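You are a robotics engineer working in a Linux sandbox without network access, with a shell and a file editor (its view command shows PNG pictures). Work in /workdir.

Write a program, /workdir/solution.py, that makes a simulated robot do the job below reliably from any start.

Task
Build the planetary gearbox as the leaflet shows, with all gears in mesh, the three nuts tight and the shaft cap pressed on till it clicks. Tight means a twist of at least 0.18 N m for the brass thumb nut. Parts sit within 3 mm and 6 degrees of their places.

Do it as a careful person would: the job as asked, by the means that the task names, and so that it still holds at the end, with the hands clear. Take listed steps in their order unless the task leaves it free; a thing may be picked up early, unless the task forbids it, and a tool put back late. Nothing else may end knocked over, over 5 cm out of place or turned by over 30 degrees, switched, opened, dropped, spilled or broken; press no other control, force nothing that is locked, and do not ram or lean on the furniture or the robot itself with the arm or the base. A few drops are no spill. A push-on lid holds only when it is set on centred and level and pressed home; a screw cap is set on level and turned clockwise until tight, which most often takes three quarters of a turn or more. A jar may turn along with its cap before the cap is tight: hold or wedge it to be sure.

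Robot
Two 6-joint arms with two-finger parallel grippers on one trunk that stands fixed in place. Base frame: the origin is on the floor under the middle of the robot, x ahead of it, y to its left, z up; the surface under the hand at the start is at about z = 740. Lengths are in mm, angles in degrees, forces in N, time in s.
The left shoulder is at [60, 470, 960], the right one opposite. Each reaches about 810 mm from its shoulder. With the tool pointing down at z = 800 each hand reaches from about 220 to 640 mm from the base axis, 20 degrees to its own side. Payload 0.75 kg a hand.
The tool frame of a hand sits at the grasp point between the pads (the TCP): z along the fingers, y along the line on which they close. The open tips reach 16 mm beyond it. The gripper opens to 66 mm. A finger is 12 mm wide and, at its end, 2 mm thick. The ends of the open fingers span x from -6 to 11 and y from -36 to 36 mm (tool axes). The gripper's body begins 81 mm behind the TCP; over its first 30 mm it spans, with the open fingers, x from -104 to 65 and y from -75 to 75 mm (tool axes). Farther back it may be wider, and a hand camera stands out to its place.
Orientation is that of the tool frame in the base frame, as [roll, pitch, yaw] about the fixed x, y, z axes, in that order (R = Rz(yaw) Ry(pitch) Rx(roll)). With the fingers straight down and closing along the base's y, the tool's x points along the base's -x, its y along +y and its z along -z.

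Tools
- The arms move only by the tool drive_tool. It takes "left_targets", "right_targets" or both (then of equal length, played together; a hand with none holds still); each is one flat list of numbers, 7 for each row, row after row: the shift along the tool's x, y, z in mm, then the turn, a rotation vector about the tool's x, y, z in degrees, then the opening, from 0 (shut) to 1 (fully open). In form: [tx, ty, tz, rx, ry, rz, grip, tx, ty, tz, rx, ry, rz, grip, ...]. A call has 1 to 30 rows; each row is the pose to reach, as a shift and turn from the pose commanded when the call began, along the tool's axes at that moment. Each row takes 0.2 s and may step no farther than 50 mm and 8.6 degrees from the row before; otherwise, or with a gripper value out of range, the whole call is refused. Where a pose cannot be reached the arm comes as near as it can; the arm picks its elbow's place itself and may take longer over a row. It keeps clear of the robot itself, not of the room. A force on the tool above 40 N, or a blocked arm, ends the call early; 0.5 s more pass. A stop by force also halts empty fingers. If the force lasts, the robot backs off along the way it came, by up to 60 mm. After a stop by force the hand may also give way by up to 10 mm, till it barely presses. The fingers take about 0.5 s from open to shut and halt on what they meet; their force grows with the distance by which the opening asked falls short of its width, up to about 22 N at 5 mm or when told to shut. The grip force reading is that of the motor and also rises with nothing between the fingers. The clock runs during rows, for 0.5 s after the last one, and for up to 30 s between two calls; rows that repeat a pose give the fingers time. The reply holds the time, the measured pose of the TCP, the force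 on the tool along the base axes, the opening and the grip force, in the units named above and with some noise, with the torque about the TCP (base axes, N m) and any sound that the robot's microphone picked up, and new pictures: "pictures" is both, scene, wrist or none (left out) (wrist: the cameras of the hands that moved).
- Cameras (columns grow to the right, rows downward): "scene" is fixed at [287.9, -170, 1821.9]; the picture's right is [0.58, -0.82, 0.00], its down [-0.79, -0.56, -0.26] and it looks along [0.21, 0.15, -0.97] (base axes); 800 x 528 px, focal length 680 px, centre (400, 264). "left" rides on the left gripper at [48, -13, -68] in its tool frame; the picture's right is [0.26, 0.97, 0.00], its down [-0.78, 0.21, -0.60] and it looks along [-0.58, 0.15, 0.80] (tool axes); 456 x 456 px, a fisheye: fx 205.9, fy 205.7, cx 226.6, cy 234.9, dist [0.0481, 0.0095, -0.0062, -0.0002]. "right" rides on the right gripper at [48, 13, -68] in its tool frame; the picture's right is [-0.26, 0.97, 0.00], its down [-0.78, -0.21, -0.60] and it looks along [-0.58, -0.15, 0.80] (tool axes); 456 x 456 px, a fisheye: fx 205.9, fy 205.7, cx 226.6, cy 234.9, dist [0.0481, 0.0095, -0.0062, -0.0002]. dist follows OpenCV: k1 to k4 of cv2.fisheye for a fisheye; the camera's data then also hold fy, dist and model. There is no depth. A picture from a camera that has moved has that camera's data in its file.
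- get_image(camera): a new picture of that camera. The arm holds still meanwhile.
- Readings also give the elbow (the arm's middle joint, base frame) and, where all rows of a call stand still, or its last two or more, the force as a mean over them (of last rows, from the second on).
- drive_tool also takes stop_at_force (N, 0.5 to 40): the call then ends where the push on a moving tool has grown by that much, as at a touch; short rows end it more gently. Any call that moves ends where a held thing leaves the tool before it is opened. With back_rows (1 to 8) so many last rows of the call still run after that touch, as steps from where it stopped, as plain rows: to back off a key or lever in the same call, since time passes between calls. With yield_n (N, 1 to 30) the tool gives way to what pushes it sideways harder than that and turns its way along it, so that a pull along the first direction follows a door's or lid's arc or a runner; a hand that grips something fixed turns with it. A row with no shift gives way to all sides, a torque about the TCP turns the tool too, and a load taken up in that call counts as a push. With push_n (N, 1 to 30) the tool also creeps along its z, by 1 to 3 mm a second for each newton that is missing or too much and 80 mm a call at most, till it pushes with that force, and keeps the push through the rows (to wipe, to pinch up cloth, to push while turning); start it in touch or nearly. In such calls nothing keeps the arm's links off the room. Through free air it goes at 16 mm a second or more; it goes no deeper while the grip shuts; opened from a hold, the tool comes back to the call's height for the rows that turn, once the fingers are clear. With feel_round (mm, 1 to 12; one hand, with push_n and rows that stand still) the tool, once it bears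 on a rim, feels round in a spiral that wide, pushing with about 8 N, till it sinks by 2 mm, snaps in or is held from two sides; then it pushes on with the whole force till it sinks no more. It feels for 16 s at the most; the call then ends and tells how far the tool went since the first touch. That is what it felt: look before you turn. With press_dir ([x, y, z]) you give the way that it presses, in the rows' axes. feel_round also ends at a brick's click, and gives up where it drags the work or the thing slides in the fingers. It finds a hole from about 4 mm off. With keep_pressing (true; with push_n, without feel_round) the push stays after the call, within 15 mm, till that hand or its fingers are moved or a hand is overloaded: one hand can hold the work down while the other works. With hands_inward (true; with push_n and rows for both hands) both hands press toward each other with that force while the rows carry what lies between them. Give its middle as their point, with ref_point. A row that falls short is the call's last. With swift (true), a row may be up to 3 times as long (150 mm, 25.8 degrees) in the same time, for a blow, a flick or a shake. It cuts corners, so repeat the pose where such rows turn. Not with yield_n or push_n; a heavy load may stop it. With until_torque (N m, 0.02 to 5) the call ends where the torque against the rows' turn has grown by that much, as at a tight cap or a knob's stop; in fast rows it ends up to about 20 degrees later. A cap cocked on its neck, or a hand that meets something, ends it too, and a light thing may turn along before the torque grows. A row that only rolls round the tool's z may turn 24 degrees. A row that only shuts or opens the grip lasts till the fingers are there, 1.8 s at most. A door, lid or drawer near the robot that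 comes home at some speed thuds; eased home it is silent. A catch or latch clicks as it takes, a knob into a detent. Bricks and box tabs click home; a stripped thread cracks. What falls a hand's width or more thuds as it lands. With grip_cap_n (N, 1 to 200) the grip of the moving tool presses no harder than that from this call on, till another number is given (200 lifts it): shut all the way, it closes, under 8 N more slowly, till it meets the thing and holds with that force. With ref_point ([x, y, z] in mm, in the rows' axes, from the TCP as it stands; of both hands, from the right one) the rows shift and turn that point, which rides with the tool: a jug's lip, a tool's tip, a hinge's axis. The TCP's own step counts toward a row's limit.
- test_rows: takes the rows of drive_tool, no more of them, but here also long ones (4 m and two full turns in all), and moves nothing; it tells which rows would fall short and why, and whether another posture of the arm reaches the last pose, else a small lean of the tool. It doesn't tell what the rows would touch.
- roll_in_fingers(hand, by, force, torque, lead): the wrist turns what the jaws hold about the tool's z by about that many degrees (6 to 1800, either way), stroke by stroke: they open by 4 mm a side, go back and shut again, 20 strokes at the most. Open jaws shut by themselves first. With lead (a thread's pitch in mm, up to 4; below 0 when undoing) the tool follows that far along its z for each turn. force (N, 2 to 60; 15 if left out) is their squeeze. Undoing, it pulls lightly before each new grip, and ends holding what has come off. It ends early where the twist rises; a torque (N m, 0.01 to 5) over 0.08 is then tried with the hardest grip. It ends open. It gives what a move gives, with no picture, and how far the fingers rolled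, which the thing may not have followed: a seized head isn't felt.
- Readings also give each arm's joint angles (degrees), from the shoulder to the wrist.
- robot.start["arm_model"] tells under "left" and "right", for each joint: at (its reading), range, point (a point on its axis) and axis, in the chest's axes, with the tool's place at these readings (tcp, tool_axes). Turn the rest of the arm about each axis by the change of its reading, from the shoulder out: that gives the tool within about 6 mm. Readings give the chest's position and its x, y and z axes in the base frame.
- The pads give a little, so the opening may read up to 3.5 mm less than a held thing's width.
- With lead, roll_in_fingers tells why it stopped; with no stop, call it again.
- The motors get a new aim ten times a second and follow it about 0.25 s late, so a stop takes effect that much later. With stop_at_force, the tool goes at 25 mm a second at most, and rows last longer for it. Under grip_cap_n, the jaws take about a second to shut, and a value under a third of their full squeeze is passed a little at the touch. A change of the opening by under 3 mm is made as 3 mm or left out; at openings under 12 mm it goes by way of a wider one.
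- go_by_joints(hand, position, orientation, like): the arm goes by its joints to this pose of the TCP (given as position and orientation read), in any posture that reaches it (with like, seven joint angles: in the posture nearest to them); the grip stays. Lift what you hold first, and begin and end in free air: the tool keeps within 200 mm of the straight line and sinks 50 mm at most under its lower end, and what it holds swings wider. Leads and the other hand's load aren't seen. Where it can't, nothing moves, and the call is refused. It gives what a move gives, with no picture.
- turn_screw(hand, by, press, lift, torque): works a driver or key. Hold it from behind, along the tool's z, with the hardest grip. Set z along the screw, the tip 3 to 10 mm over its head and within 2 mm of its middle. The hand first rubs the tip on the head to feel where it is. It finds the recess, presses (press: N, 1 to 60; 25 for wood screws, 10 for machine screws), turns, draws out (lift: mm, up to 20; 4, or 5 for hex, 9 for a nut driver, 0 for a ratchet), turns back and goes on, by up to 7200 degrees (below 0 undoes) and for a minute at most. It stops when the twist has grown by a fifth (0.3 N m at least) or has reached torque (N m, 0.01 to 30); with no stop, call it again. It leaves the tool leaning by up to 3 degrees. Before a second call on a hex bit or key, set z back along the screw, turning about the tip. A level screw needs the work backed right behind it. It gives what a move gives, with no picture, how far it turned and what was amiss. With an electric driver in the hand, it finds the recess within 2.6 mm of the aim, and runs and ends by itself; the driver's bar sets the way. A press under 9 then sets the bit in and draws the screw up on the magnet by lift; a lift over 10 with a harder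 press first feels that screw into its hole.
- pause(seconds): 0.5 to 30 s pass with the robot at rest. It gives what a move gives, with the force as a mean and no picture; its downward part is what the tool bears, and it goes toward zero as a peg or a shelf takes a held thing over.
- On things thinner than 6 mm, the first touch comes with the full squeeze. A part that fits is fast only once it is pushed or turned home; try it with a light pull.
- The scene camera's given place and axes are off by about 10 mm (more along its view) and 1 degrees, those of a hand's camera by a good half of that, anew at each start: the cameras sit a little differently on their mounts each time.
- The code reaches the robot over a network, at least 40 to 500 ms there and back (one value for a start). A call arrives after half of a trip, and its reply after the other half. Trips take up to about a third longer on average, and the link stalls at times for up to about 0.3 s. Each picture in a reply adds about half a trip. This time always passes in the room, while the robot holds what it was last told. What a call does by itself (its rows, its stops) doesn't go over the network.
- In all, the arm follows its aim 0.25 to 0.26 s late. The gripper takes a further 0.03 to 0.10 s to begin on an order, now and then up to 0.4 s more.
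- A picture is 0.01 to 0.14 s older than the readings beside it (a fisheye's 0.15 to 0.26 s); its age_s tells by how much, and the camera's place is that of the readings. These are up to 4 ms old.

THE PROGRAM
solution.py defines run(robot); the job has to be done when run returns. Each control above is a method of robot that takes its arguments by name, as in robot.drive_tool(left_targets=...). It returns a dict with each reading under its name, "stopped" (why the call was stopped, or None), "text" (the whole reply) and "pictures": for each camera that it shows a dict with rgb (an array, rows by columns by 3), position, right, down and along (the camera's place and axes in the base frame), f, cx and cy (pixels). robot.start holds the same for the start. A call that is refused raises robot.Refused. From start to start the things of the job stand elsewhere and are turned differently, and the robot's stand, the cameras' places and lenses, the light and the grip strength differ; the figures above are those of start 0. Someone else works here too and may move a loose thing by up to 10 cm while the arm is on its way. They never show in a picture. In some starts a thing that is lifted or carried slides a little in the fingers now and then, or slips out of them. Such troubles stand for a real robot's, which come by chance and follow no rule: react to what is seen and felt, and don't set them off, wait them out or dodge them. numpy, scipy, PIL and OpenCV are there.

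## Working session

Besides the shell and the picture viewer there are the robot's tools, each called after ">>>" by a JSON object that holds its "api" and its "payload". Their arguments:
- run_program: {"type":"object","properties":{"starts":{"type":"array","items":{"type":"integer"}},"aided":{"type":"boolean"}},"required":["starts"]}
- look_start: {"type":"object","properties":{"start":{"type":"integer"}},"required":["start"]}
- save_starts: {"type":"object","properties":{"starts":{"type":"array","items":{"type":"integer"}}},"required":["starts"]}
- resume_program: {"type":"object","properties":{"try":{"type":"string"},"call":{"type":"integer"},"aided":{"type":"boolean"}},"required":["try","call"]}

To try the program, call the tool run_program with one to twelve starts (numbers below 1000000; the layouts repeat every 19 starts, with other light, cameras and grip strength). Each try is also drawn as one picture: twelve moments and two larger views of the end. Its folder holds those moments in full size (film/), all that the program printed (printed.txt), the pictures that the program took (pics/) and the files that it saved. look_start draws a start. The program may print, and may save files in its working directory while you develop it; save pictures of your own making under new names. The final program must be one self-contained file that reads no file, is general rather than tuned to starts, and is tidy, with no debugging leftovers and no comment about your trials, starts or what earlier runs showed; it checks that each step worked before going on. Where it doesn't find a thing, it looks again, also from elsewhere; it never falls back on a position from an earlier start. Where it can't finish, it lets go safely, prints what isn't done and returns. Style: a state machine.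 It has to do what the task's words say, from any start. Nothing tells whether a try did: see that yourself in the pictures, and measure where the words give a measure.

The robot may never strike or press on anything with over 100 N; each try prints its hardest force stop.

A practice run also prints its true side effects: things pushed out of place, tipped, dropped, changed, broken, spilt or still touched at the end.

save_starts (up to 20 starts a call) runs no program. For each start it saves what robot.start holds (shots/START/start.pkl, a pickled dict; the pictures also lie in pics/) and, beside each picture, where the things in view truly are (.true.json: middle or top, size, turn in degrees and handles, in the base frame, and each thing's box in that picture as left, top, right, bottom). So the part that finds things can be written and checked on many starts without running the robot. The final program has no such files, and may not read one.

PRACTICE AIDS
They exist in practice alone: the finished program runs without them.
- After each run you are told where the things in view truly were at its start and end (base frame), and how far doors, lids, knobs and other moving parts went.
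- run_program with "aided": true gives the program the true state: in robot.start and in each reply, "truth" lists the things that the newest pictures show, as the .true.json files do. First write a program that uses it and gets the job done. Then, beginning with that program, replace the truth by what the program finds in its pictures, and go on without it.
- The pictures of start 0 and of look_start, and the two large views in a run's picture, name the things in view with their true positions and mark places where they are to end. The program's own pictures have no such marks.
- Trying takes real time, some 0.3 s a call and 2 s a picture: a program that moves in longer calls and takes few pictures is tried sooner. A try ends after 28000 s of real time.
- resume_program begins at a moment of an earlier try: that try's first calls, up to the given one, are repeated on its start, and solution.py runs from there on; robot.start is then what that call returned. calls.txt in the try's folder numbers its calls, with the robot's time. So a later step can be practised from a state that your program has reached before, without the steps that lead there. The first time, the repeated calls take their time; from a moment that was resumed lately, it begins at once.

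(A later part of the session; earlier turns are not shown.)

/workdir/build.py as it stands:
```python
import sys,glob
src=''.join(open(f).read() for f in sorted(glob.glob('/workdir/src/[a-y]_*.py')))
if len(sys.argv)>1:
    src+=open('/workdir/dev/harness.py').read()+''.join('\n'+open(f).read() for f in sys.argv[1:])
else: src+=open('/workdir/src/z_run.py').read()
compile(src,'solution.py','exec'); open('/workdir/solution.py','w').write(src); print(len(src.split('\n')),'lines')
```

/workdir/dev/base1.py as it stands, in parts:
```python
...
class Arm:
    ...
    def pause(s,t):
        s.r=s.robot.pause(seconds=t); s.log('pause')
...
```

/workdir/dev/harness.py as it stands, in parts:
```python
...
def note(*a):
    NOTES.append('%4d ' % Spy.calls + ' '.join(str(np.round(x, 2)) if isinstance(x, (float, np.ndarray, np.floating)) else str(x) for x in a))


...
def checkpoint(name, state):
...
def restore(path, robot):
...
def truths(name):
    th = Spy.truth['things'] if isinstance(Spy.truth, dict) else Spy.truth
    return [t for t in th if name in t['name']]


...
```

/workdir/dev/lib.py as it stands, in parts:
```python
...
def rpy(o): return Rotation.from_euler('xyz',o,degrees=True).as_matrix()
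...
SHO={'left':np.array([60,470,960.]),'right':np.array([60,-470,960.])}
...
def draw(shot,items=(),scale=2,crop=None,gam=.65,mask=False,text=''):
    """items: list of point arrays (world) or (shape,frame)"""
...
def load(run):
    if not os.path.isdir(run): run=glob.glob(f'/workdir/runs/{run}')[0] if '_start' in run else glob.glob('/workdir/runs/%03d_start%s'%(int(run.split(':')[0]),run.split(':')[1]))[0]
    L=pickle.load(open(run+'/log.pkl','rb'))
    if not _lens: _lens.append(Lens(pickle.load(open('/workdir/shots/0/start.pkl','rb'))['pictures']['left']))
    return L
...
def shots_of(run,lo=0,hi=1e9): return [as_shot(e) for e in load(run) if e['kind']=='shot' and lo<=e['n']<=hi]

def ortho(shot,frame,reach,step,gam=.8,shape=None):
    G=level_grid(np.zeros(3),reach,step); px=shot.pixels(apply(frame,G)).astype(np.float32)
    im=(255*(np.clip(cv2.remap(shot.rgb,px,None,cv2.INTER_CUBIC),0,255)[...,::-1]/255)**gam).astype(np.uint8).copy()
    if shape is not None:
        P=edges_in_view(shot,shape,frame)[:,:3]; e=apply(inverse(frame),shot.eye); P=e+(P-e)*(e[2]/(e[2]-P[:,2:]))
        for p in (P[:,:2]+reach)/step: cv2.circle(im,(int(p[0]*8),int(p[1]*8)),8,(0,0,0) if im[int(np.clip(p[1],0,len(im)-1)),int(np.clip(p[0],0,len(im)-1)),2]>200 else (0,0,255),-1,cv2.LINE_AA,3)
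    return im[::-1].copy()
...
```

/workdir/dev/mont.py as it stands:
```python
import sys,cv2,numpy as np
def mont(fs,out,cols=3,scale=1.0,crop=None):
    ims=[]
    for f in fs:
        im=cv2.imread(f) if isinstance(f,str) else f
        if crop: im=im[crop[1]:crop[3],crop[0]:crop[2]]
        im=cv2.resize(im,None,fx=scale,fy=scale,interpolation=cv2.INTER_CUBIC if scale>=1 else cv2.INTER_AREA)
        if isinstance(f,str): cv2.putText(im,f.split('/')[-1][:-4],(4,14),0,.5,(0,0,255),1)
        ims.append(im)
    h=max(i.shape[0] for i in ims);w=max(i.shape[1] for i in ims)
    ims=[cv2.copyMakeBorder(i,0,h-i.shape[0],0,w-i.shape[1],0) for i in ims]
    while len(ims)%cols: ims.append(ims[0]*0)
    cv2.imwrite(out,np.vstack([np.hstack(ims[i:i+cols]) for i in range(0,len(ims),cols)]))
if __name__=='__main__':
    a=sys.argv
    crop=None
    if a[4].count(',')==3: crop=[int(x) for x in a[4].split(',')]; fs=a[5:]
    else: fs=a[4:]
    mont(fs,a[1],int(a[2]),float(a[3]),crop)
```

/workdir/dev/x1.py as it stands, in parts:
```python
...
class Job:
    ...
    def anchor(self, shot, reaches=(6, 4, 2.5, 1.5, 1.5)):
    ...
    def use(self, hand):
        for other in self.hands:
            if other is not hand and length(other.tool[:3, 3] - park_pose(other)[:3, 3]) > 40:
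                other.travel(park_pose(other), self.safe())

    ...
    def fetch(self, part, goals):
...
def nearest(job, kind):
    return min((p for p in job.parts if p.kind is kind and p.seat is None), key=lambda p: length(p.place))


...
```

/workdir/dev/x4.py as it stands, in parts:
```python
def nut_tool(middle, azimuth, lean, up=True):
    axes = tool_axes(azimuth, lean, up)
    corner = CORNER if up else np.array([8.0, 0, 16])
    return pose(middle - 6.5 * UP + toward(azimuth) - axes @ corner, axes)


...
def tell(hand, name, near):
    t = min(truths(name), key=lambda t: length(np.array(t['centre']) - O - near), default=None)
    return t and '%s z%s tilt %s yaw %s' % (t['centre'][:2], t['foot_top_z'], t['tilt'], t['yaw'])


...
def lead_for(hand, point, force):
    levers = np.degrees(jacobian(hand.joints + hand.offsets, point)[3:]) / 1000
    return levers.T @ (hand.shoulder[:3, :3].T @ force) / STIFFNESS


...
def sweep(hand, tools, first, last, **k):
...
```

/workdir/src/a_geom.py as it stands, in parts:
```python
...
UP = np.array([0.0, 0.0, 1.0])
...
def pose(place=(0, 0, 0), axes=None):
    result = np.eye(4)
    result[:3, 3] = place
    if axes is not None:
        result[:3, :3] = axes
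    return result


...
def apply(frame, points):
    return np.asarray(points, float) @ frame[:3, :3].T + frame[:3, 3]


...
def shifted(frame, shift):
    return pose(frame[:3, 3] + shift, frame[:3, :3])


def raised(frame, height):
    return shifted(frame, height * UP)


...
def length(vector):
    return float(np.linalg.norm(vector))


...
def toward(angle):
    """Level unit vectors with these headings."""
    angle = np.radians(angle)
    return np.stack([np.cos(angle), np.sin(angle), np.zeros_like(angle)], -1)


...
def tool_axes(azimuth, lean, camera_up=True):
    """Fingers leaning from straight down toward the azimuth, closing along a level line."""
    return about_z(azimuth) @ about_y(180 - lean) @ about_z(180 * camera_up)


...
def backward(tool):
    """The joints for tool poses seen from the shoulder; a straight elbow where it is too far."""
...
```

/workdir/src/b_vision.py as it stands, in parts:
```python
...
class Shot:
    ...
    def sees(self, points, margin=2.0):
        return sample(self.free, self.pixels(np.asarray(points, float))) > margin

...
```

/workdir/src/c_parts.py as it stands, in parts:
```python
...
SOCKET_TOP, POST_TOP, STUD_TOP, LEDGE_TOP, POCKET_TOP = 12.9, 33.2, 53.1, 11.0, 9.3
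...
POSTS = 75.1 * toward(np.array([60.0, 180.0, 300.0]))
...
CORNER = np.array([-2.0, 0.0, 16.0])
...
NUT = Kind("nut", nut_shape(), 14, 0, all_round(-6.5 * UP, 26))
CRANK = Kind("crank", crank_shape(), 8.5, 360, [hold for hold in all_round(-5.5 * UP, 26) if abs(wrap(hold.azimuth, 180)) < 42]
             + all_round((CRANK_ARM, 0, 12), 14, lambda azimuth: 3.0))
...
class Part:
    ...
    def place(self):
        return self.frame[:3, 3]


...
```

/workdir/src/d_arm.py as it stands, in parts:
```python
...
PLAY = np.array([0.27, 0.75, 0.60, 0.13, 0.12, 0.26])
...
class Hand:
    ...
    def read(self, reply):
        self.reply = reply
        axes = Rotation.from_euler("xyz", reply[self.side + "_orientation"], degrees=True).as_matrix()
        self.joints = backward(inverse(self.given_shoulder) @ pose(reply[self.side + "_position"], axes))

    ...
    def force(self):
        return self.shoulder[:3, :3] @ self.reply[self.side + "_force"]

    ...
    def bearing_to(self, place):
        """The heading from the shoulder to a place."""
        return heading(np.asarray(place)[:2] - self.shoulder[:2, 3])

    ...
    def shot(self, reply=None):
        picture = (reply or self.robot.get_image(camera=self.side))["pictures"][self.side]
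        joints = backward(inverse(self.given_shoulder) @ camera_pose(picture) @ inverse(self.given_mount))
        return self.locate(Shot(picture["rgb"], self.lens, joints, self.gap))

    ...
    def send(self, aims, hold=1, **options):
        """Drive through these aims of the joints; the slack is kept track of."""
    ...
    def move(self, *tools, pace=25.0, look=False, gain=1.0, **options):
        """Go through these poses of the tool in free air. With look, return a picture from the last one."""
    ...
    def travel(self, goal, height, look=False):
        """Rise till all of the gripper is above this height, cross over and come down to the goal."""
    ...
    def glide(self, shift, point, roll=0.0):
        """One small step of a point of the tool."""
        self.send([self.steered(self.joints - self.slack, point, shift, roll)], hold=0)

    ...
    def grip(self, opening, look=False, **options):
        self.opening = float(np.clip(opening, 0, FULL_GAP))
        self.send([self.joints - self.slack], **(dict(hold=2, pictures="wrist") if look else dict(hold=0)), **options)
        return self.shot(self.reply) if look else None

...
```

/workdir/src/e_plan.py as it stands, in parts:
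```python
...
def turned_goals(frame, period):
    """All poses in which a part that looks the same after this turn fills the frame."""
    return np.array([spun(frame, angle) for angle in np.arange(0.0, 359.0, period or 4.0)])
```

```bash
cd /workdir && cat > dev/x2.py <<'E'
def deep_tool(middle, azimuth, lean, beyond, depth):
    axes = tool_axes(azimuth, lean)
    return pose(middle - depth * UP + beyond * toward(azimuth) - axes @ CORNER, axes)


def main(robot):
    job = restore('/workdir/runs/032_start0/cp_tight1.pkl', robot)
    hand = job.carry.hand
    middle = job.middle
    note(middle)
    radial = hand.bearing_to(middle)
    lean, lo, hi = 36, radial + 8, radial + 54
    b0, b1 = np.array([-4., -.4, -7]), np.array([2.9, -1.3, 5.2])
    for beyond, depth in ((1, 6.5), (-3, 9), (1, 10), (5, 10), (9, 10.5), (13, 10.5), (1, 3.5)):
        T = lambda a: deep_tool(middle, a, lean, beyond, depth)
        def back(**k):
            sweep(hand, [shifted(T(a), b) for a, b in zip(np.linspace(lo, hi, 5), np.linspace(b0 + b1, b0, 5))], 42, 42, swift=True, **k)
            e0 = apply(hand.tool, CORNER) - apply(T(hi), CORNER)
            b0[:] -= .6 * e0
            return e0
        def forth(n, gap, **k):
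            sweep(hand, [shifted(T(a), b) for a, b in zip(np.linspace(hi, lo, n), np.linspace(b0, b0 + b1, n))], gap, gap, swift=True, **k)
        out = []
        for k in range(5):
            e0 = back()
            forth(9, 0)
            out.append('%.2f(%.1f %.1f)' % (hand.reply['right_ft_torque'][2], length(e0), hand.gap))
        back(pictures='wrist', hold=1)
        hand.shot(hand.reply)
        forth(5, 42)
        note(beyond, depth, *out, tell(hand, 'nut', middle), tell(hand, 'base', middle)[-10:])
E
python3 build.py dev/x0.py dev/x1.py dev/x3.py dev/x4.py dev/x2.py
```

```text
1637 lines
```

>>> {"api": "resume_program", "payload": {"try": "032_start0", "call": 1212, "aided": true}}

```text
start 0: the program ran to its end; ended at 1754 s after 84 calls; force stops 0; side effects: none; picture: runs/036_start0/film.png
truly, at the start (base frame, mm): steel dowel middle [430.0, 150.0, 763.0], turned -90.0 degrees; planet gear middle [440.0, 395.0, 759.0], turned -90.0 degrees; steel dowel middle [488.0, 150.0, 763.0], turned -90.0 degrees; planet gear middle [445.0, 207.0, 755.0], turned -16.0 degrees; steel dowel middle [546.0, 150.0, 763.0], turned -90.0 degrees; planet gear middle [376.0, 145.0, 753.0], turned 53.0 degrees; blue bearing middle [510.0, 400.0, 757.0], turned -90.0 degrees; blue bearing middle [510.0, 340.0, 757.0], turned -90.0 degrees; blue bearing middle [510.0, 280.0, 757.0], turned -90.0 degrees; blue bearing middle [510.0, 220.0, 757.0], turned -90.0 degrees; sun gear middle [640.0, 210.0, 780.0], turned -90.0 degrees; ring gear middle [645.0, 360.0, 760.0], turned 148.0 degrees; three-armed cover middle [601.0, -320.0, 761.0], turned -90.0 degrees; hand crank middle [686.0, -87.0, 765.0], turned 92.0 degrees; brass thumb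 nut middle [435.0, -140.0, 758.0], turned -90.0 degrees; brass thumb nut middle [435.0, -205.0, 758.0], turned -90.0 degrees
truly, at the end (base frame, mm): steel dowel middle [505.0, -34.0, 775.0], turned -124.0 degrees; planet gear middle [505.0, -33.0, 778.0], turned -111.0 degrees; steel dowel middle [505.0, 29.0, 775.0], turned -82.0 degrees; planet gear middle [505.0, 29.0, 778.0], turned 12.0 degrees; steel dowel middle [558.0, -2.0, 775.0], turned -87.0 degrees; planet gear middle [559.0, -2.0, 778.0], turned 175.0 degrees; sun gear middle [523.0, -3.0, 792.0], turned -61.0 degrees; ring gear middle [522.0, -1.0, 778.0], turned 108.0 degrees; three-armed cover middle [504.0, -3.0, 797.0], turned -90.0 degrees; hand crank middle [686.0, -86.0, 765.0], turned 92.0 degrees; brass thumb nut middle [560.0, -67.0, 809.0], turned -137.0 degrees; brass thumb nut middle [435.0, -204.0, 758.0], turned -90.0 degrees; brass thumb nut middle [393.0, -273.0, 755.0], turned 119.0 degrees; shaft cap middle [441.0, -440.0, 747.0], turned 43.0 degrees; gearbox base middle [522.0, -2.0, 779.0], turned -90.0 degrees; gearbox kit board middle [545.0, 11.0, 752.0], turned -90.0 degrees
calls 1296 real 367 cpu 1
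```

```bash
cd /workdir && cut -c1-230 runs/036_start0/notes.txt
```

```text
1212 [ 33.85 -61.49  57.52]
1224 1 6.5 0.16(0.7 24.8) 0.23(1.8 24.4) 0.21(1.4 24.4) 0.28(1.1 24.4) 0.25(0.5 24.1) [554.0, -55.0] z[802.0, 816.0] tilt 0 yaw -123.0  yaw -90.0
1236 -3 9 0.15(1.6 24.8) 0.19(0.9 24.8) 0.21(0.8 25.0) 0.20(1.0 24.8) 0.21(0.4 24.8) [558.0, -53.0] z[802.0, 816.0] tilt 0 yaw -123.0  yaw -88.0
1248 1 10 0.25(1.0 24.1) 0.11(0.5 24.1) 0.23(1.2 24.1) 0.19(0.8 24.1) 0.18(0.8 24.1) [555.0, -56.0] z[802.0, 816.0] tilt 0 yaw -126.0  yaw -90.0
1260 5 10 -0.02(1.1 0.0) 0.07(10.3 24.1) 0.12(3.5 21.2) 0.02(1.4 0.0) -0.10(0.6 0.0) [558.0, -65.0] z[802.0, 816.0] tilt 0 yaw -138.0  yaw -91.0
1272 9 10.5 0.04(0.3 0.0) 0.04(0.5 0.0) 0.06(1.0 0.0) 0.06(0.3 0.0) 0.07(1.4 0.0) [560.0, -66.0] z[802.0, 816.0] tilt 0 yaw -137.0  yaw -90.0
1284 13 10.5 0.07(1.5 0.0) 0.05(1.1 0.0) 0.04(0.5 0.0) 0.04(0.6 0.0) 0.06(1.6 0.0) [560.0, -67.0] z[802.0, 816.0] tilt 0 yaw -137.0  yaw -90.0
1296 1 3.5 0.06(0.4 0.0) 0.08(0.9 0.0) 0.05(0.7 0.0) 0.07(0.7 0.0) 0.06(0.6 0.0) [560.0, -67.0] z[802.0, 816.0] tilt 0 yaw -137.0  yaw -90.0
```

```bash
cd /workdir && cat > dev/x2.py <<'E'
def deep_tool(middle, azimuth, lean, beyond, depth):
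    axes = tool_axes(azimuth, lean)
    return pose(middle - depth * UP + beyond * toward(azimuth) - axes @ CORNER, axes)


def main(robot):
    job = Job(restore('/workdir/runs/008_start0/cp_cal.pkl', robot)['hands'])
    hand = job.hands[0]
    for beyond, depth in ((1, 5), (10, 9), (1, 5)):
        top = apply(job.base, POSTS[1] + POST_TOP * UP)
        T = lambda: deep_tool(top, hand.bearing_to(top) + 25, 30, beyond, depth)
        hand.opening = 36
        job.anchor(hand.travel(raised(T(), 45), 70, look=True))
        top = apply(job.base, POSTS[1] + POST_TOP * UP)
        hand.move(raised(T(), 12), pace=12)
        for _ in range(9):
            miss = apply(T(), CORNER) - apply(hand.tool, CORNER)
            if miss[2] > -0.8: break
            hand.glide(np.r_[0.6 * miss[:2], min(-1.2, max(0.6 * miss[2], -5))], CORNER)
        note('free', miss, hand.force)
        hand.grip(0)
        z0 = apply(hand.tool, CORNER)
        out = []
        for F in list(range(4, 45, 3)):
            lead = lead_for(hand, CORNER, -F * UP)
            lead += np.sign(lead) * PLAY * (abs(lead) > .2)
            z, t = apply(hand.tool, CORNER), hand.reply['t']
            hand.send([hand.joints + lead], hold=1)
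            d = apply(hand.tool, CORNER) - z
            out.append('%d: %.1fmm %.1fN' % (F, d[2], hand.force[2]))
            if (apply(hand.tool, CORNER) - z0)[2] < -12 or hand.reply['stopped']: break
        aim = hand.joints - hand.slack
        for _ in range(3):
            z = apply(hand.tool, CORNER)
            hand.read(robot.pause(seconds=2)); hand.slack = hand.joints - aim
            out.append('P %.1fmm %.1fN' % ((apply(hand.tool, CORNER) - z)[2], hand.force[2]))
        note(beyond, hand.gap, ' | '.join(out))
        hand.send([hand.joints])
        hand.grip(36)
        hand.move(raised(hand.tool, 40))
E
python3 build.py dev/x0.py dev/x1.py dev/x3.py dev/x4.py dev/x2.py
```

```text
1646 lines
```

>>> {"api": "resume_program", "payload": {"try": "008_start0", "call": 22}}

```text
start 0: the program ran to its end; ended at 86 s after 16 calls; force stops 0; side effects: gearbox base is still touched; picture: runs/037_start0/film.png
truly, at the start (base frame, mm): steel dowel middle [430.0, 150.0, 763.0], turned -90.0 degrees; planet gear middle [440.0, 395.0, 759.0], turned -90.0 degrees; steel dowel middle [488.0, 150.0, 763.0], turned -90.0 degrees; planet gear middle [445.0, 207.0, 755.0], turned -16.0 degrees; steel dowel middle [546.0, 150.0, 763.0], turned -90.0 degrees; planet gear middle [376.0, 145.0, 753.0], turned 53.0 degrees; blue bearing middle [510.0, 400.0, 757.0], turned -90.0 degrees; blue bearing middle [510.0, 340.0, 757.0], turned -90.0 degrees; blue bearing middle [510.0, 280.0, 757.0], turned -90.0 degrees; blue bearing middle [510.0, 220.0, 757.0], turned -90.0 degrees; sun gear middle [640.0, 210.0, 780.0], turned -90.0 degrees; ring gear middle [645.0, 360.0, 760.0], turned 148.0 degrees; three-armed cover middle [601.0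, -320.0, 761.0], turned -90.0 degrees; hand crank middle [686.0, -87.0, 765.0], turned 92.0 degrees; brass thumb nut middle [435.0, -140.0, 758.0], turned -90.0 degrees; brass thumb nut middle [435.0, -205.0, 758.0], turned -90.0 degrees
truly, at the end (base frame, mm): steel dowel middle [430.0, 150.0, 763.0], turned -90.0 degrees; planet gear middle [440.0, 395.0, 759.0], turned -90.0 degrees; steel dowel middle [488.0, 150.0, 763.0], turned -90.0 degrees; planet gear middle [445.0, 207.0, 755.0], turned -16.0 degrees; steel dowel middle [546.0, 150.0, 763.0], turned -90.0 degrees; planet gear middle [376.0, 145.0, 753.0], turned 53.0 degrees; blue bearing middle [510.0, 400.0, 757.0], turned -90.0 degrees; blue bearing middle [510.0, 340.0, 757.0], turned -90.0 degrees; blue bearing middle [510.0, 280.0, 757.0], turned -90.0 degrees; blue bearing middle [510.0, 220.0, 757.0], turned -90.0 degrees; sun gear middle [640.0, 210.0, 780.0], turned -90.0 degrees; ring gear middle [645.0, 360.0, 760.0], turned 148.0 degrees; three-armed cover middle [601.0, -320.0, 761.0], turned -90.0 degrees; hand crank middle [686.0, -86.0, 765.0], turned 92.0 degrees; brass thumb nut middle [435.0, -140.0, 758.0], turned -90.0 degrees; brass thumb nut middle [435.0, -205.0, 758.0], turned -90.0 degrees
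^^^^^^^^^^^^
  File "solution.py", line 851, in send
    self.read(self.robot.drive_tool(**{self.side + "_targets": [float(value) for value in rows]}, **extra))
              ~~~~~~~~~~~~~~~~~~~~~^^^^^^^^^^^^^^^^^^^^^^^^^^^^^^^^^^^^^^^^^^^^^^^^^^^^^^^^^^^^^^^^^^^^^^^
  File "solution.py", line 1051, in call
    r = getattr(self.robot, name)(**k)
           ~~~~~~~~~~~~^^
Refused: row 1 steps farther than a row can; nothing moved

calls 37 real 22 cpu 1
```

```bash
cd /workdir && cut -c1-400 runs/037_start0/notes.txt
```

```text
  24 base [ 0.12  0.02 -0.2  -0.95 -1.03  0.06] 0.89 419
  27 free [ 0.5  -2.05 -0.31] [-1.87  2.45  1.1 ]
  37 1 15.8 4: 0.1mm 8.5N | 7: -0.0mm 12.2N | 10: -0.6mm 13.7N | 13: -1.2mm 16.1N | 16: -3.3mm 15.8N | 19: -8.8mm 16.2N | P -0.4mm 16.2N | P -0.4mm 17.0N | P -0.3mm 16.2N
Traceback (most recent call last):
  File "solution.py", line 1113, in run
    main(Spy(robot))
    ~~~~^^^^^^^^^^^^
  File "solution.py", line 1643, in main
    hand.send([hand.joints])
    ~~~~~~~~~^^^^^^^^^^^^^^^
  File "solution.py", line 851, in send
    self.read(self.robot.drive_tool(**{self.side + "_targets": [float(value) for value in rows]}, **extra))
              ~~~~~~~~~~~~~~~~~~~~~^^^^^^^^^^^^^^^^^^^^^^^^^^^^^^^^^^^^^^^^^^^^^^^^^^^^^^^^^^^^^^^^^^^^^^^
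  File "solution.py", line 1051, in call
    r = getattr(self.robot, name)(**k)
Refused: row 1 steps farther than a row can; nothing moved
```

```bash
cd /workdir && python3 - <<'E'
s=open('dev/x2.py').read()
s=s.replace("hand.send([hand.joints])","hand.send([hand.joints - hand.slack * k for k in (.66, .33, 0)])")
s=s.replace("((1, 5), (10, 9), (1, 5))","((10, 12), (5, 8), (-3, 9))").replace("range(4, 45, 3)","range(10, 45, 3)").replace("hand.send([hand.joints + lead], hold=1)","hand.send([hand.joints + (lead - hand.slack) / 2, hand.joints + lead], hold=1)").replace("< -12","< -6")
open('dev/x2.py','w').write(s)
E
python3 build.py dev/x0.py dev/x1.py dev/x3.py dev/x4.py dev/x2.py
```

```text
1646 lines
```

>>> {"api": "resume_program", "payload": {"try": "008_start0", "call": 22}}

```text
start 0: the program ran to its end; ended at 143 s after 56 calls; force stops 1, the hardest at 45 N; side effects: none; picture: runs/038_start0/film.png
truly, at the start (base frame, mm): steel dowel middle [430.0, 150.0, 763.0], turned -90.0 degrees; planet gear middle [440.0, 395.0, 759.0], turned -90.0 degrees; steel dowel middle [488.0, 150.0, 763.0], turned -90.0 degrees; planet gear middle [445.0, 207.0, 755.0], turned -16.0 degrees; steel dowel middle [546.0, 150.0, 763.0], turned -90.0 degrees; planet gear middle [376.0, 145.0, 753.0], turned 53.0 degrees; blue bearing middle [510.0, 400.0, 757.0], turned -90.0 degrees; blue bearing middle [510.0, 340.0, 757.0], turned -90.0 degrees; blue bearing middle [510.0, 280.0, 757.0], turned -90.0 degrees; blue bearing middle [510.0, 220.0, 757.0], turned -90.0 degrees; sun gear middle [640.0, 210.0, 780.0], turned -90.0 degrees; ring gear middle [645.0, 360.0, 760.0], turned 148.0 degrees; three-armed cover middle [601.0, -320.0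, 761.0], turned -90.0 degrees; hand crank middle [686.0, -87.0, 765.0], turned 92.0 degrees; brass thumb nut middle [435.0, -140.0, 758.0], turned -90.0 degrees; brass thumb nut middle [435.0, -205.0, 758.0], turned -90.0 degrees
truly, at the end (base frame, mm): planet gear middle [440.0, 395.0, 759.0], turned -90.0 degrees; steel dowel middle [488.0, 150.0, 763.0], turned -90.0 degrees; planet gear middle [445.0, 207.0, 755.0], turned -16.0 degrees; steel dowel middle [546.0, 150.0, 763.0], turned -90.0 degrees; planet gear middle [376.0, 145.0, 753.0], turned 53.0 degrees; blue bearing middle [510.0, 400.0, 757.0], turned -90.0 degrees; blue bearing middle [510.0, 340.0, 757.0], turned -90.0 degrees; blue bearing middle [510.0, 280.0, 757.0], turned -90.0 degrees; blue bearing middle [510.0, 220.0, 757.0], turned -90.0 degrees; sun gear middle [640.0, 210.0, 780.0], turned -90.0 degrees; ring gear middle [645.0, 361.0, 760.0], turned 148.0 degrees; three-armed cover middle [601.0, -320.0, 761.0], turned -90.0 degrees; hand crank middle [686.0, -86.0, 765.0], turned 92.0 degrees; brass thumb nut middle [435.0, -140.0, 758.0], turned -90.0 degrees; brass thumb nut middle [435.0, -205.0, 758.0], turned -90.0 degrees; brass thumb nut middle [393.0, -274.0, 755.0], turned 119.0 degrees
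calls 78 real 70 cpu 1
```

```bash
cd /workdir && cut -c1-400 runs/038_start0/notes.txt
```

```text
  24 base [ 0.13  0.02 -0.18 -1.13 -0.88 -0.16] 0.87 403
  29 free [-0.53 -0.15 -0.49] [0.27 0.91 1.7 ]
  41 10 12.6 10: -0.8mm 15.7N | 13: -1.2mm 15.0N | 16: -1.5mm 18.0N | 19: -2.0mm 21.6N | 22: -0.2mm 30.0N | 25: -0.1mm 33.1N | 28: 0.0mm 35.4N | 31: -0.2mm 0.9N | P 0.1mm -0.0N | P -0.0mm -0.3N | P 0.0mm -0.2N
  45 base [ 0.18 -0.01 -0.38 -1.02 -0.37 -0.22] 0.89 421
  49 free [ 0.03  0.44 -0.45] [-1.61  0.35  0.7 ]
  58 5 16.0 10: 0.1mm 15.8N | 13: -0.4mm 17.0N | 16: -1.5mm 16.5N | 19: -1.5mm 18.6N | 22: -5.6mm 18.1N | P -0.8mm 18.7N | P -0.9mm 17.3N | P -0.9mm 20.6N
  62 base [ 0.21  0.01 -1.16 -2.74  0.06  0.14] 0.9 428
  67 free [ 0.21  0.82 -0.44] [-0.28 -0.51  1.8 ]
  75 -3 15.5 10: 0.2mm 12.3N | 13: -0.2mm 13.3N | 16: -1.4mm 17.5N | 19: -4.9mm 15.8N | P -3.8mm 15.0N | P -0.5mm 15.9N | P -0.5mm 16.0N
```

```bash
cd /workdir
cat > dev/x2.py <<'E'
def main(robot):
    job = restore('/workdir/runs/032_start0/cp_nearly.pkl', robot)
    hand = job.carry.hand
    middle = job.middle
    radial = hand.bearing_to(middle)
    lean, lo, hi = 36, radial + 8, radial + 54
    b0, b1 = np.array([-4., -.4, -7]), np.array([2.9, -1.3, 5.2])
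    T = lambda a: nut_tool(middle, a, lean)
    def back(**k):
        sweep(hand, [shifted(T(a), b) for a, b in zip(np.linspace(lo, hi, 5), np.linspace(b0 + b1, b0, 5))], 42, 42, swift=True, **k)
        e0 = apply(hand.tool, CORNER) - apply(T(hi), CORNER)
        b0[:] -= .5 * e0
        return e0
    def forth(n, gap, **k):
        sweep(hand, [shifted(T(a), b) for a, b in zip(np.linspace(hi, lo, n), np.linspace(b0, b0 + b1, n))], gap, gap, swift=True, **k)
    for _ in range(2):
        back(); forth(5, 42)
    for _ in range(8):
        back(); forth(5, 0)
    back(pictures='wrist', hold=1); hand.shot(hand.reply)
    note(min(truths('nut'), key=lambda t: -t['centre'][2]))
    for cap, n, count in ((8, 5, 5), (12, 5, 2), (16, 5, 2), (200, 5, 4), (200, 13, 6), (200, 29, 4)):
        out = []
        for k in range(count):
            hand.grip(0, grip_cap_n=cap)
            forth(n, 0)
            r = hand.reply
            e0 = back(pictures='wrist', hold=1)
            hand.shot(hand.reply)
            out.append('%.2f %.0fN %s/%s' % (r['right_ft_torque'][2], r['right_grasp_force'], tell(hand, 'nut', middle).split()[-1], tell(hand, 'base', middle).split()[-1]))
        note(cap, n, ' | '.join(out), tell(hand, 'base', middle)[:14])
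E
python3 build.py dev/x0.py dev/x1.py dev/x3.py dev/x4.py dev/x2.py
```

```text
1637 lines
```

>>> {"api": "resume_program", "payload": {"try": "032_start0", "call": 1168, "aided": true}}

```text
start 0: the program ran to its end; ended at 1672 s after 90 calls; force stops 0; side effects: none; picture: runs/039_start0/film.png
truly, at the start (base frame, mm): steel dowel middle [430.0, 150.0, 763.0], turned -90.0 degrees; planet gear middle [440.0, 395.0, 759.0], turned -90.0 degrees; steel dowel middle [488.0, 150.0, 763.0], turned -90.0 degrees; planet gear middle [445.0, 207.0, 755.0], turned -16.0 degrees; steel dowel middle [546.0, 150.0, 763.0], turned -90.0 degrees; planet gear middle [376.0, 145.0, 753.0], turned 53.0 degrees; blue bearing middle [510.0, 400.0, 757.0], turned -90.0 degrees; blue bearing middle [510.0, 340.0, 757.0], turned -90.0 degrees; blue bearing middle [510.0, 280.0, 757.0], turned -90.0 degrees; blue bearing middle [510.0, 220.0, 757.0], turned -90.0 degrees; sun gear middle [640.0, 210.0, 780.0], turned -90.0 degrees; ring gear middle [645.0, 360.0, 760.0], turned 148.0 degrees; three-armed cover middle [601.0, -320.0, 761.0], turned -90.0 degrees; hand crank middle [686.0, -87.0, 765.0], turned 92.0 degrees; brass thumb nut middle [435.0, -140.0, 758.0], turned -90.0 degrees; brass thumb nut middle [435.0, -205.0, 758.0], turned -90.0 degrees
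truly, at the end (base frame, mm): steel dowel middle [506.0, -33.0, 775.0], turned -120.0 degrees; planet gear middle [506.0, -33.0, 778.0], turned -109.0 degrees; steel dowel middle [505.0, 29.0, 775.0], turned -81.0 degrees; planet gear middle [505.0, 29.0, 778.0], turned 13.0 degrees; steel dowel middle [559.0, -1.0, 775.0], turned -87.0 degrees; planet gear middle [559.0, -1.0, 778.0], turned 175.0 degrees; sun gear middle [524.0, -2.0, 792.0], turned -62.0 degrees; ring gear middle [524.0, -1.0, 778.0], turned 108.0 degrees; three-armed cover middle [505.0, -3.0, 797.0], turned -89.0 degrees; hand crank middle [686.0, -86.0, 765.0], turned 92.0 degrees; brass thumb nut middle [562.0, -66.0, 809.0], turned -121.0 degrees; brass thumb nut middle [435.0, -205.0, 758.0], turned -90.0 degrees; brass thumb nut middle [393.0, -274.0, 755.0], turned 119.0 degrees; shaft cap middle [441.0, -440.0, 747.0], turned 43.0 degrees; gearbox base middle [523.0, -2.0, 779.0], turned -89.0 degrees; gearbox kit board middle [545.0, 10.0, 752.0], turned -90.0 degrees
calls 1258 real 388 cpu 2
```

```bash
cd /workdir && cut -c1-500 runs/039_start0/notes.txt
```

```text
1189 {'name': 'brass thumb nut', 'centre': [560.0, -50.0, 809.0], 'size': [26.0, 26.0, 14.0], 'yaw': 14.0, 'tilt': 0, 'foot_top_z': [802.0, 816.0]}
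1204 8 5 0.06 7N -28.0/-87.0 | 0.04 7N -73.0/-87.0 | 0.10 7N -100.0/-87.0 | 0.09 6N -103.0/-87.0 | 0.05 7N -106.0/-87.0 [520.0, 13.0] 
1210 12 5 0.05 10N -107.0/-87.0 | 0.06 10N -107.0/-87.0 [520.0, 13.0] 
1216 16 5 0.08 13N -110.0/-87.0 | 0.00 16N -115.0/-87.0 [520.0, 13.0] 
1228 200 5 0.23 22N -117.0/-88.0 | 0.17 22N -118.0/-88.0 | 0.14 22N -119.0/-88.0 | 0.16 22N -121.0/-90.0 [519.0, 10.0] 
1246 200 13 -0.04 15N -122.0/-90.0 | -0.02 17N -125.0/-93.0 | 0.02 11N -123.0/-91.0 | 0.01 15N -122.0/-90.0 | 0.02 15N -122.0/-90.0 | 0.06 16N -121.0/-90.0 [523.0, -1.0] 
1258 200 29 0.06 15N -121.0/-89.0 | 0.06 16N -121.0/-89.0 | 0.00 17N -121.0/-89.0 | 0.06 16N -121.0/-89.0 [523.0, -2.0] 
```

```bash
cd /workdir && python3 - <<'E'
import pickle,numpy as np
for run in ('032','039'):
    L=pickle.load(open(f'/workdir/runs/{run}_start0/log.pkl','rb'))
    C=[e for e in L if e['kind']=='call' and 'left_position' in e['r']]
    for e in C[4::14 if run=='032' else 7]:
        r=e['r']; print(run,e['n'],r['t'],r['left_position'],r['left_force'],'R',r['right_force'])
E
```

```text
032 1083 1327.7 [482.1, 81.2, 770.4] [-0.7, -1.1, 2.7] R [-0.2, 0.3, 5.5]
032 1097 1349.0 [482.3, 81.0, 770.5] [2.6, -2.0, 16.8] R [-8.2, -5.4, 0.9]
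032 1111 1375.3 [482.1, 81.1, 770.5] [0.3, -1.5, 16.7] R [-9.9, -5.0, 2.3]
032 1125 1401.4 [481.9, 81.2, 770.5] [-0.1, -1.8, 16.8] R [-8.5, -4.5, 1.2]
032 1139 1427.9 [481.8, 81.2, 770.5] [0.3, -1.1, 16.5] R [-7.6, -4.3, 0.7]
032 1153 1454.6 [481.8, 81.2, 770.5] [0.0, 0.1, 16.7] R [-10.8, -6.1, 1.1]
032 1167 1481.3 [481.8, 81.3, 770.5] [0.3, -0.5, 17.2] R [-10.2, -5.8, 1.6]
032 1181 1507.5 [481.8, 81.4, 770.5] [0.8, -1.4, 15.7] R [-8.9, -5.0, 2.1]
032 1195 1534.5 [481.8, 81.2, 770.5] [0.8, -0.1, 16.3] R [-7.0, -2.9, 0.6]
032 1209 1562.1 [481.7, 81.3, 770.5] [0.7, 0.0, 16.8] R [-9.7, -4.9, 1.1]
039 1173 1491.6 [481.7, 81.3, 770.7] [0.9, -1.3, 17.3] R [-8.5, -5.0, 0.8]
039 1180 1504.4 [481.7, 81.2, 770.8] [1.5, -0.3, 17.8] R [8.8, 7.5, -2.7]
039 1187 1517.4 [481.7, 81.2, 770.7] [0.3, -0.2, 16.3] R [-10.0, -5.2, 1.8]
039 1194 1530.6 [481.7, 81.3, 770.7] [0.6, -0.8, 16.9] R [6.6, 6.5, -3.7]
039 1201 1544.5 [481.7, 81.4, 770.7] [1.4, -0.7, 17.3] R [-10.4, -5.8, 1.4]
039 1208 1557.9 [481.7, 81.4, 770.7] [-0.1, -0.9, 16.4] R [-8.3, -5.0, 1.8]
039 1215 1570.8 [481.7, 81.4, 770.6] [-1.8, 1.2, 2.6] R [-1.8, -2.1, -0.3]
039 1222 1582.5 [481.9, 81.3, 771.0] [-1.5, 0.9, 0.7] R [-10.9, -5.7, 1.8]
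039 1229 1593.7 [481.9, 81.2, 771.1] [0.1, -0.4, 1.0] R [-13.4, -7.3, 3.1]
039 1236 1610.3 [482.0, 81.1, 771.1] [0.3, 0.2, -0.5] R [8.2, 6.6, -1.6]
039 1243 1625.9 [482.0, 81.1, 771.1] [0.3, 0.1, 0.7] R [-10.7, -6.3, 1.0]
039 1250 1643.4 [481.9, 81.1, 771.1] [0.7, -0.2, -0.2] R [-6.0, -3.0, 2.0]
039 1257 1669.9 [481.9, 81.1, 771.1] [0.5, -0.5, 0.2] R [5.8, 5.7, -0.2]
```

```bash
cd /workdir
cd dev && python3 - <<'E'
from lib import *
S=[s for s in shots_of('27:0')]+[s for s in shots_of('28:0')]+shots_of('32:0',0,1080)
ims=[]
for s in S:
    p=np.array([-4,3,55.])
    d=length(s.eye-p)
    if d<150 and s.sees([p],6)[0]:
        ims.append(draw(s,[],5,(p,32),text='%d %d'%(s.n,d)))
print(len(ims))
mont(ims[-8:],'/workdir/v/a.png',4,1)
E
```

```text
11
```

View /workdir/v/a.png

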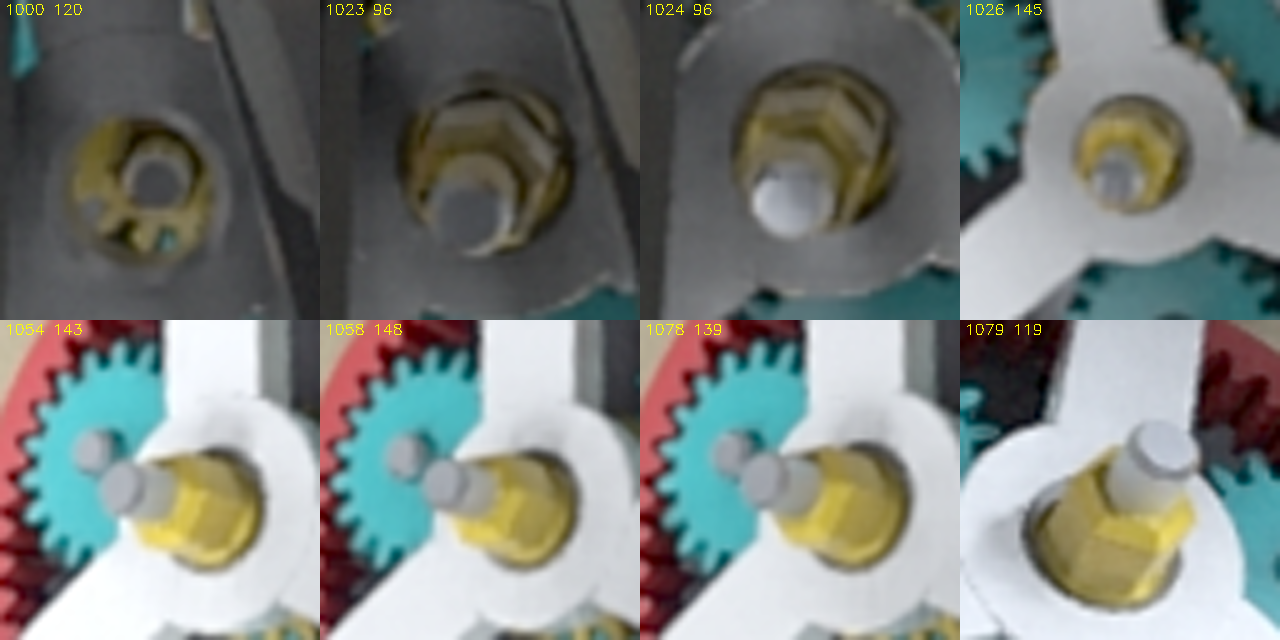

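```bash
cd /workdir && cat > dev/x2.py <<'E'
def main(robot):
    job = restore('/workdir/runs/032_start0/cp_turned.pkl', robot)
    left, hand = job.hands
    hand.grip(42)
    hand.send([hand.joints - hand.slack * k for k in (.66, .33, 0)])
    hand.move(raised(hand.tool, 15), raised(hand.tool, 50))
    left.send([left.joints - left.slack * k for k in (.66, .33, 0)])
    left.move(raised(left.tool, 15), raised(left.tool, 50))
    job.use(hand)
    nut = min((p for p in job.parts if p.kind is NUT), key=lambda p: -p.place[2])
    nut.seat = 2
    hand.opening = 66
    for back, swing, lean, h in ((0, 20, 40, 85), (40, 20, 40, 85), (30, 55, 42, 85), (30, -25, 42, 85)):
        az = hand.bearing_to((0, 0)) + swing
        axes = tool_axes(az, lean)
        shot = hand.move(pose(job.base[:3, 3] + h * UP - back * toward(az) - axes @ CORNER, axes), look=True)
        job.anchor(shot, (10, 7, 4, 2.5, 1.5, 1.5))
        shot.marks.append(job.base[:3, 3])
        note(tell(hand, 'sun', np.zeros(3)), tell(hand, 'base', np.zeros(3)))
    checkpoint('viewed', job)
    part = nearest(job, CRANK)
    job.carry = job.fetch(part, turned_goals(job.base @ pose(56 * UP), 60))
    checkpoint('crank_held', job)
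E
python3 build.py dev/x0.py dev/x1.py dev/x3.py dev/x4.py dev/x2.py
```

```text
1629 lines
```

>>> {"api": "resume_program", "payload": {"try": "032_start0", "call": 1222, "aided": true}}

```text
start 0: the program ran to its end; ended at 1613 s after 11 calls; force stops 0; side effects: none; picture: runs/040_start0/film.png
truly, at the start (base frame, mm): steel dowel middle [430.0, 150.0, 763.0], turned -90.0 degrees; planet gear middle [440.0, 395.0, 759.0], turned -90.0 degrees; steel dowel middle [488.0, 150.0, 763.0], turned -90.0 degrees; planet gear middle [445.0, 207.0, 755.0], turned -16.0 degrees; steel dowel middle [546.0, 150.0, 763.0], turned -90.0 degrees; planet gear middle [376.0, 145.0, 753.0], turned 53.0 degrees; blue bearing middle [510.0, 400.0, 757.0], turned -90.0 degrees; blue bearing middle [510.0, 340.0, 757.0], turned -90.0 degrees; blue bearing middle [510.0, 280.0, 757.0], turned -90.0 degrees; blue bearing middle [510.0, 220.0, 757.0], turned -90.0 degrees; sun gear middle [640.0, 210.0, 780.0], turned -90.0 degrees; ring gear middle [645.0, 360.0, 760.0], turned 148.0 degrees; three-armed cover middle [601.0, -320.0, 761.0], turned -90.0 degrees; hand crank middle [686.0, -87.0, 765.0], turned 92.0 degrees; brass thumb nut middle [435.0, -140.0, 758.0], turned -90.0 degrees; brass thumb nut middle [435.0, -205.0, 758.0], turned -90.0 degrees
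truly, at the end (base frame, mm): steel dowel middle [504.0, -19.0, 775.0], turned -119.0 degrees; planet gear middle [504.0, -19.0, 778.0], turned -108.0 degrees; steel dowel middle [501.0, 43.0, 775.0], turned -79.0 degrees; planet gear middle [501.0, 43.0, 778.0], turned 15.0 degrees; steel dowel middle [556.0, 15.0, 775.0], turned -87.0 degrees; planet gear middle [556.0, 15.0, 778.0], turned 178.0 degrees; sun gear middle [520.0, 12.0, 792.0], turned -59.0 degrees; ring gear middle [519.0, 14.0, 778.0], turned 110.0 degrees; three-armed cover middle [502.0, 12.0, 797.0], turned -87.0 degrees; hand crank middle [686.0, -86.0, 765.0], turned 92.0 degrees; brass thumb nut middle [562.0, -50.0, 809.0], turned -119.0 degrees; brass thumb nut middle [435.0, -205.0, 758.0], turned -90.0 degrees; brass thumb nut middle [393.0, -274.0, 755.0], turned 119.0 degrees; shaft cap middle [441.0, -441.0, 750.0], turned 40.0 degrees; gearbox base middle [521.0, 13.0, 779.0], turned -87.0 degrees; gearbox kit board middle [545.0, 10.0, 752.0], turned -90.0 degrees
Traceback (most recent call last):
  File "solution.py", line 1113, in run
    main(Spy(robot))
    ~~~~^^^^^^^^^^^^
  File "solution.py", line 1627, in main
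    job.carry = job.fetch(part, turned_goals(job.base @ pose(56 * UP), 60))
                ~~~~~~~~~^^^^^^^^^^^^^^^^^^^^^^^^^^^^^^^^^^^^^^^^^^^^^^^^^^
  File "solution.py", line 1330, in fetch
    hand = carry.hand
           ^^^^^^^^^^
AttributeError: 'NoneType' object has no attribute 'hand'

calls 1233 real 26 cpu 1
```

```bash
cd /workdir && cut -c1-250 runs/040_start0/notes.txt
```

```text
1229 base [ 0.21  0.17  1.75 -5.83  1.69 -0.24] 0.88 276
1229 [519.0, 12.0] z[761.0, 823.0] tilt 0 yaw -60.0 [519.0, 12.0] z[748.0, 811.0] tilt 0 yaw -88.0
1230 base [ 0.26 -0.17  1.55 -5.03  1.47  0.33] 0.88 279
1230 [519.0, 12.0] z[761.0, 823.0] tilt 0 yaw -60.0 [519.0, 12.0] z[748.0, 811.0] tilt 0 yaw -88.0
1231 base [ 0.4   0.2   1.53 -6.28  2.13 -0.11] 0.88 313
1231 [519.0, 12.0] z[761.0, 823.0] tilt 0 yaw -60.0 [519.0, 12.0] z[748.0, 811.0] tilt 0 yaw -88.0
1233 base [ 0.1   0.04  3.27 -4.22  2.78  0.32] 0.84 307
1233 [520.0, 12.0] z[761.0, 823.0] tilt 0 yaw -59.0 [521.0, 13.0] z[748.0, 811.0] tilt 0 yaw -87.0
1233 checkpoint viewed
Traceback (most recent call last):
  File "solution.py", line 1113, in run
    main(Spy(robot))
    ~~~~^^^^^^^^^^^^
  File "solution.py", line 1627, in main
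    job.carry = job.fetch(part, turned_goals(job.base @ pose(56 * UP), 60))
                ~~~~~~~~~^^^^^^^^^^^^^^^^^^^^^^^^^^^^^^^^^^^^^^^^^^^^^^^^^^
  File "solution.py", line 1330, in fetch
    hand = carry.hand
           ^^^^^^^^^^
AttributeError: 'NoneType' object has no attribute 'hand'
```

```bash
cd /workdir && ls shots/0 shots/0/pics && python3 - <<'E'
import json,glob,numpy as np
for s in range(19):
    T={}
    for f in glob.glob(f'/workdir/shots/{s}/**/*.true.json',recursive=True):
        d=json.load(open(f)); d=d['things'] if isinstance(d,dict) else d
        for t in d:
            c=t.get('centre') or t.get('top'); T[(t['name'],round(c[0]/8),round(c[1]/8))]=t
    out=[]
    for key in ('crank','cap','ring','cover','nut','planet'):
        for k,t in sorted(T.items()):
            if key in t['name'].split():
                c=t['centre']; out.append('%s %d,%d%s%s'%(key[:2],c[0],c[1],' t%d'%t['tilt'] if t.get('tilt') else '',' y%d'%t['yaw'] if key in('crank',) else ''))
    print(s,' | '.join(out))
E
```

```text
shots/0:
pics
start.pkl

shots/0/pics:
000_left.json
000_left.png
000_left.true.json
000_right.json
000_right.png
000_right.true.json
000_scene.json
000_scene.png
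000_scene.true.json
0 cr 686,-87 y92 | ri 645,360 t4 | co 601,-320 | nu 435,-205 | nu 435,-140 | pl 376,145 t17 | pl 440,395 | pl 445,207
1 cr 685,-158 y-90 | ri 753,345 t9 | co 651,-320 | nu 485,-205 | nu 485,-140 | pl 416,164 t12 | pl 490,320 | pl 490,395
2 cr 681,-61 y-88 | ri 712,366 t7 | co 601,-320 | nu 435,-205 | nu 435,-140 | pl 333,127 | pl 440,320 | pl 440,395
3 cr 635,-159 y-90 | ri 657,432 t7 | co 601,-320 | nu 343,-356 | nu 435,-205 | nu 435,-140 | pl 335,147 | pl 440,395 | pl 456,281
4 cr 685,-159 y-90 | ri 701,370 t4 | co 651,-320 | nu 485,-205 | nu 485,-140 | pl 384,209 | pl 490,395 | pl 504,201
5 cr 635,-58 y-90 | ri 707,452 t8 | co 601,-220 | nu 359,-144 | nu 435,-105 | pl 348,281 | pl 435,302 | pl 440,495
6 cr 685,-209 y-90 | ri 756,325 t7 | co 651,-370 | nu 485,-255 | nu 485,-190 | pl 425,136 t16 | pl 436,60 | pl 490,270
7 cr 676,91 y95 | ri 692,479 | co 601,-220 | nu 386,-148 | nu 435,-105 | pl 372,253 t15 | pl 440,420 | pl 440,495
8 cr 695,-106 y94 | ri 697,341 t9 | co 601,-320 | nu 435,-205 | nu 435,-140 | pl 360,152 | pl 440,245 | pl 440,395
9 cr 635,-158 y-90 | ri 624,368 t4 | co 601,-320 | nu 435,-205 | nu 435,-140 | pl 345,167 | pl 440,320 | pl 440,395
10 cr 635,-158 y-90 | ri 686,403 t7 | co 601,-320 | nu 435,-205 | nu 435,-140 | pl 346,174 | pl 449,360 | pl 461,292
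11 cr 635,-58 y-90 | ri 695,462 t9 | co 601,-220 | nu 435,-149 | nu 435,-105 | pl 351,251 | pl 440,420 | pl 440,495
12 cr 635,-159 y-90 | ri 644,410 t3 | co 601,-320 | nu 371,-248 | nu 435,-205 | pl 357,110 | pl 376,188 t17 | pl 464,412
13 cr 635,-159 y-90 | ri 657,318 t3 | co 601,-320 | nu 435,-205 | nu 435,-140 | pl 333,193 | pl 416,194 | pl 440,395
14 cr 635,-59 y-90 | ri 697,431 t9 | co 601,-220 | nu 367,-144 | nu 432,-145 | pl 377,209 t18 | pl 379,290 t20 | pl 440,495
15 cr 635,-159 y-90 | ri 703,341 t9 | co 601,-320 | nu 376,-247 t16 | nu 435,-140 | pl 376,167 t17 | pl 440,395 | pl 457,218
16 cr 635,-59 y-90 | ri 646,430 t4 | co 601,-220 | nu 435,-105 | nu 435,-40 | pl 362,239 | pl 440,420 | pl 440,495
17 cr 683,-89 y-92 | ri 698,342 t9 | co 601,-320 | nu 377,-249 t40 | nu 435,-205 | pl 339,178 | pl 436,194 | pl 440,320
18 cr 701,-109 y-92 | ri 701,361 t9 | co 601,-320 | nu 435,-205 | nu 435,-140 | pl 336,163 | pl 440,245 | pl 440,320
```

```bash
cd /workdir && python3 - <<'E'
import pickle,glob,numpy as np,sys
sys.path.insert(0,'dev')
from lib import *
s=pickle.load(open('shots/0/start.pkl','rb'))
for j in s['arm_model']['right']['joints'] if isinstance(s['arm_model']['right'],dict) and 'joints' in s['arm_model']['right'] else [s['arm_model']['right']]: print(j)
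# highest q2 readings ever seen
best=[]
for f in glob.glob('runs/00[2-6]_start*/log.pkl'):
    try: L=pickle.load(open(f,'rb'))
    except Exception as e: continue
    for e in L:
        r=e.get('r',{})
        for side in('left','right'):
            if side+'_position' in r:
                q=backward(shifted(pose(r[side+'_position'],rpy(r[side+'_orientation'])),-SHO[side]))
                best.append((round(q[1],1),round(q[2],1),f[5:16],'out of reach' in r.get('text','')))
print(sorted(set(best))[-8:])
E
cd dev && python3 - <<'E'
from lib import *
S=shots_of('40:0')
ims=[draw(s,[],5,(s.e['marks'][-1]+[0,0,56],32),text='%d'%s.n) for s in S]
for s in S[:4]:
    ims.append(ortho(s,pose(s.e['marks'][-1]+[0,0,58]),16,.1))
mont(ims,'/workdir/v/a.png',4,1)
E
```

```text
{'at': [51.84, 16.36, 0.0, 69.75, 0.03, 95.13, 51.49], 'range': [[-175.0, 175.0], [-104.0, 70.0], [0.0, 0.0], [2.0, 178.0], [-175.0, 175.0], [-105.0, 126.0], [-175.0, 175.0]], 'point': [[60.0, -470.0, -48.1], [60.0, -470.0, 0.0], [60.0, -470.0, 0.0], [147.5, -358.6, 271.1], [270.8, -201.7, 284.6], [332.5, -123.3, 291.4], [331.0, -125.0, 186.7]], 'axis': [[0.0, 0.0, 1.0], [-0.7863, 0.6179, 0.0], [0.0, 0.0, 0.0], [-0.7863, 0.6179, 0.0], [0.6165, 0.7845, 0.0678], [-0.7863, 0.6178, 0.0006], [-0.0138, -0.0167, -0.9998]], 'slides': [False, False, False, False, False, False, False], 'tcp': [329.8, -126.6, 91.7], 'tool_axes': [[-0.9999, -0.0052, 0.0131], [-0.0054, 0.9998, -0.0166], [-0.013, -0.0167, -0.9998]]}Traceback (most recent call last):
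  File "<stdin>", line 12, in <module>
AttributeError: 'tuple' object has no attribute 'get'
```

```bash
cd /workdir/dev && python3 - <<'E'
from lib import *
S=shots_of('40:0')
ims=[draw(s,[],5,(s.e['marks'][-1]+[0,0,56],32),text='%d'%s.n) for s in S]
for s in S[:4]:
    ims.append(ortho(s,pose(s.e['marks'][-1]+[0,0,58]),16,.1))
mont(ims,'/workdir/v/a.png',4,1)
E
```

```text
(no output)
```

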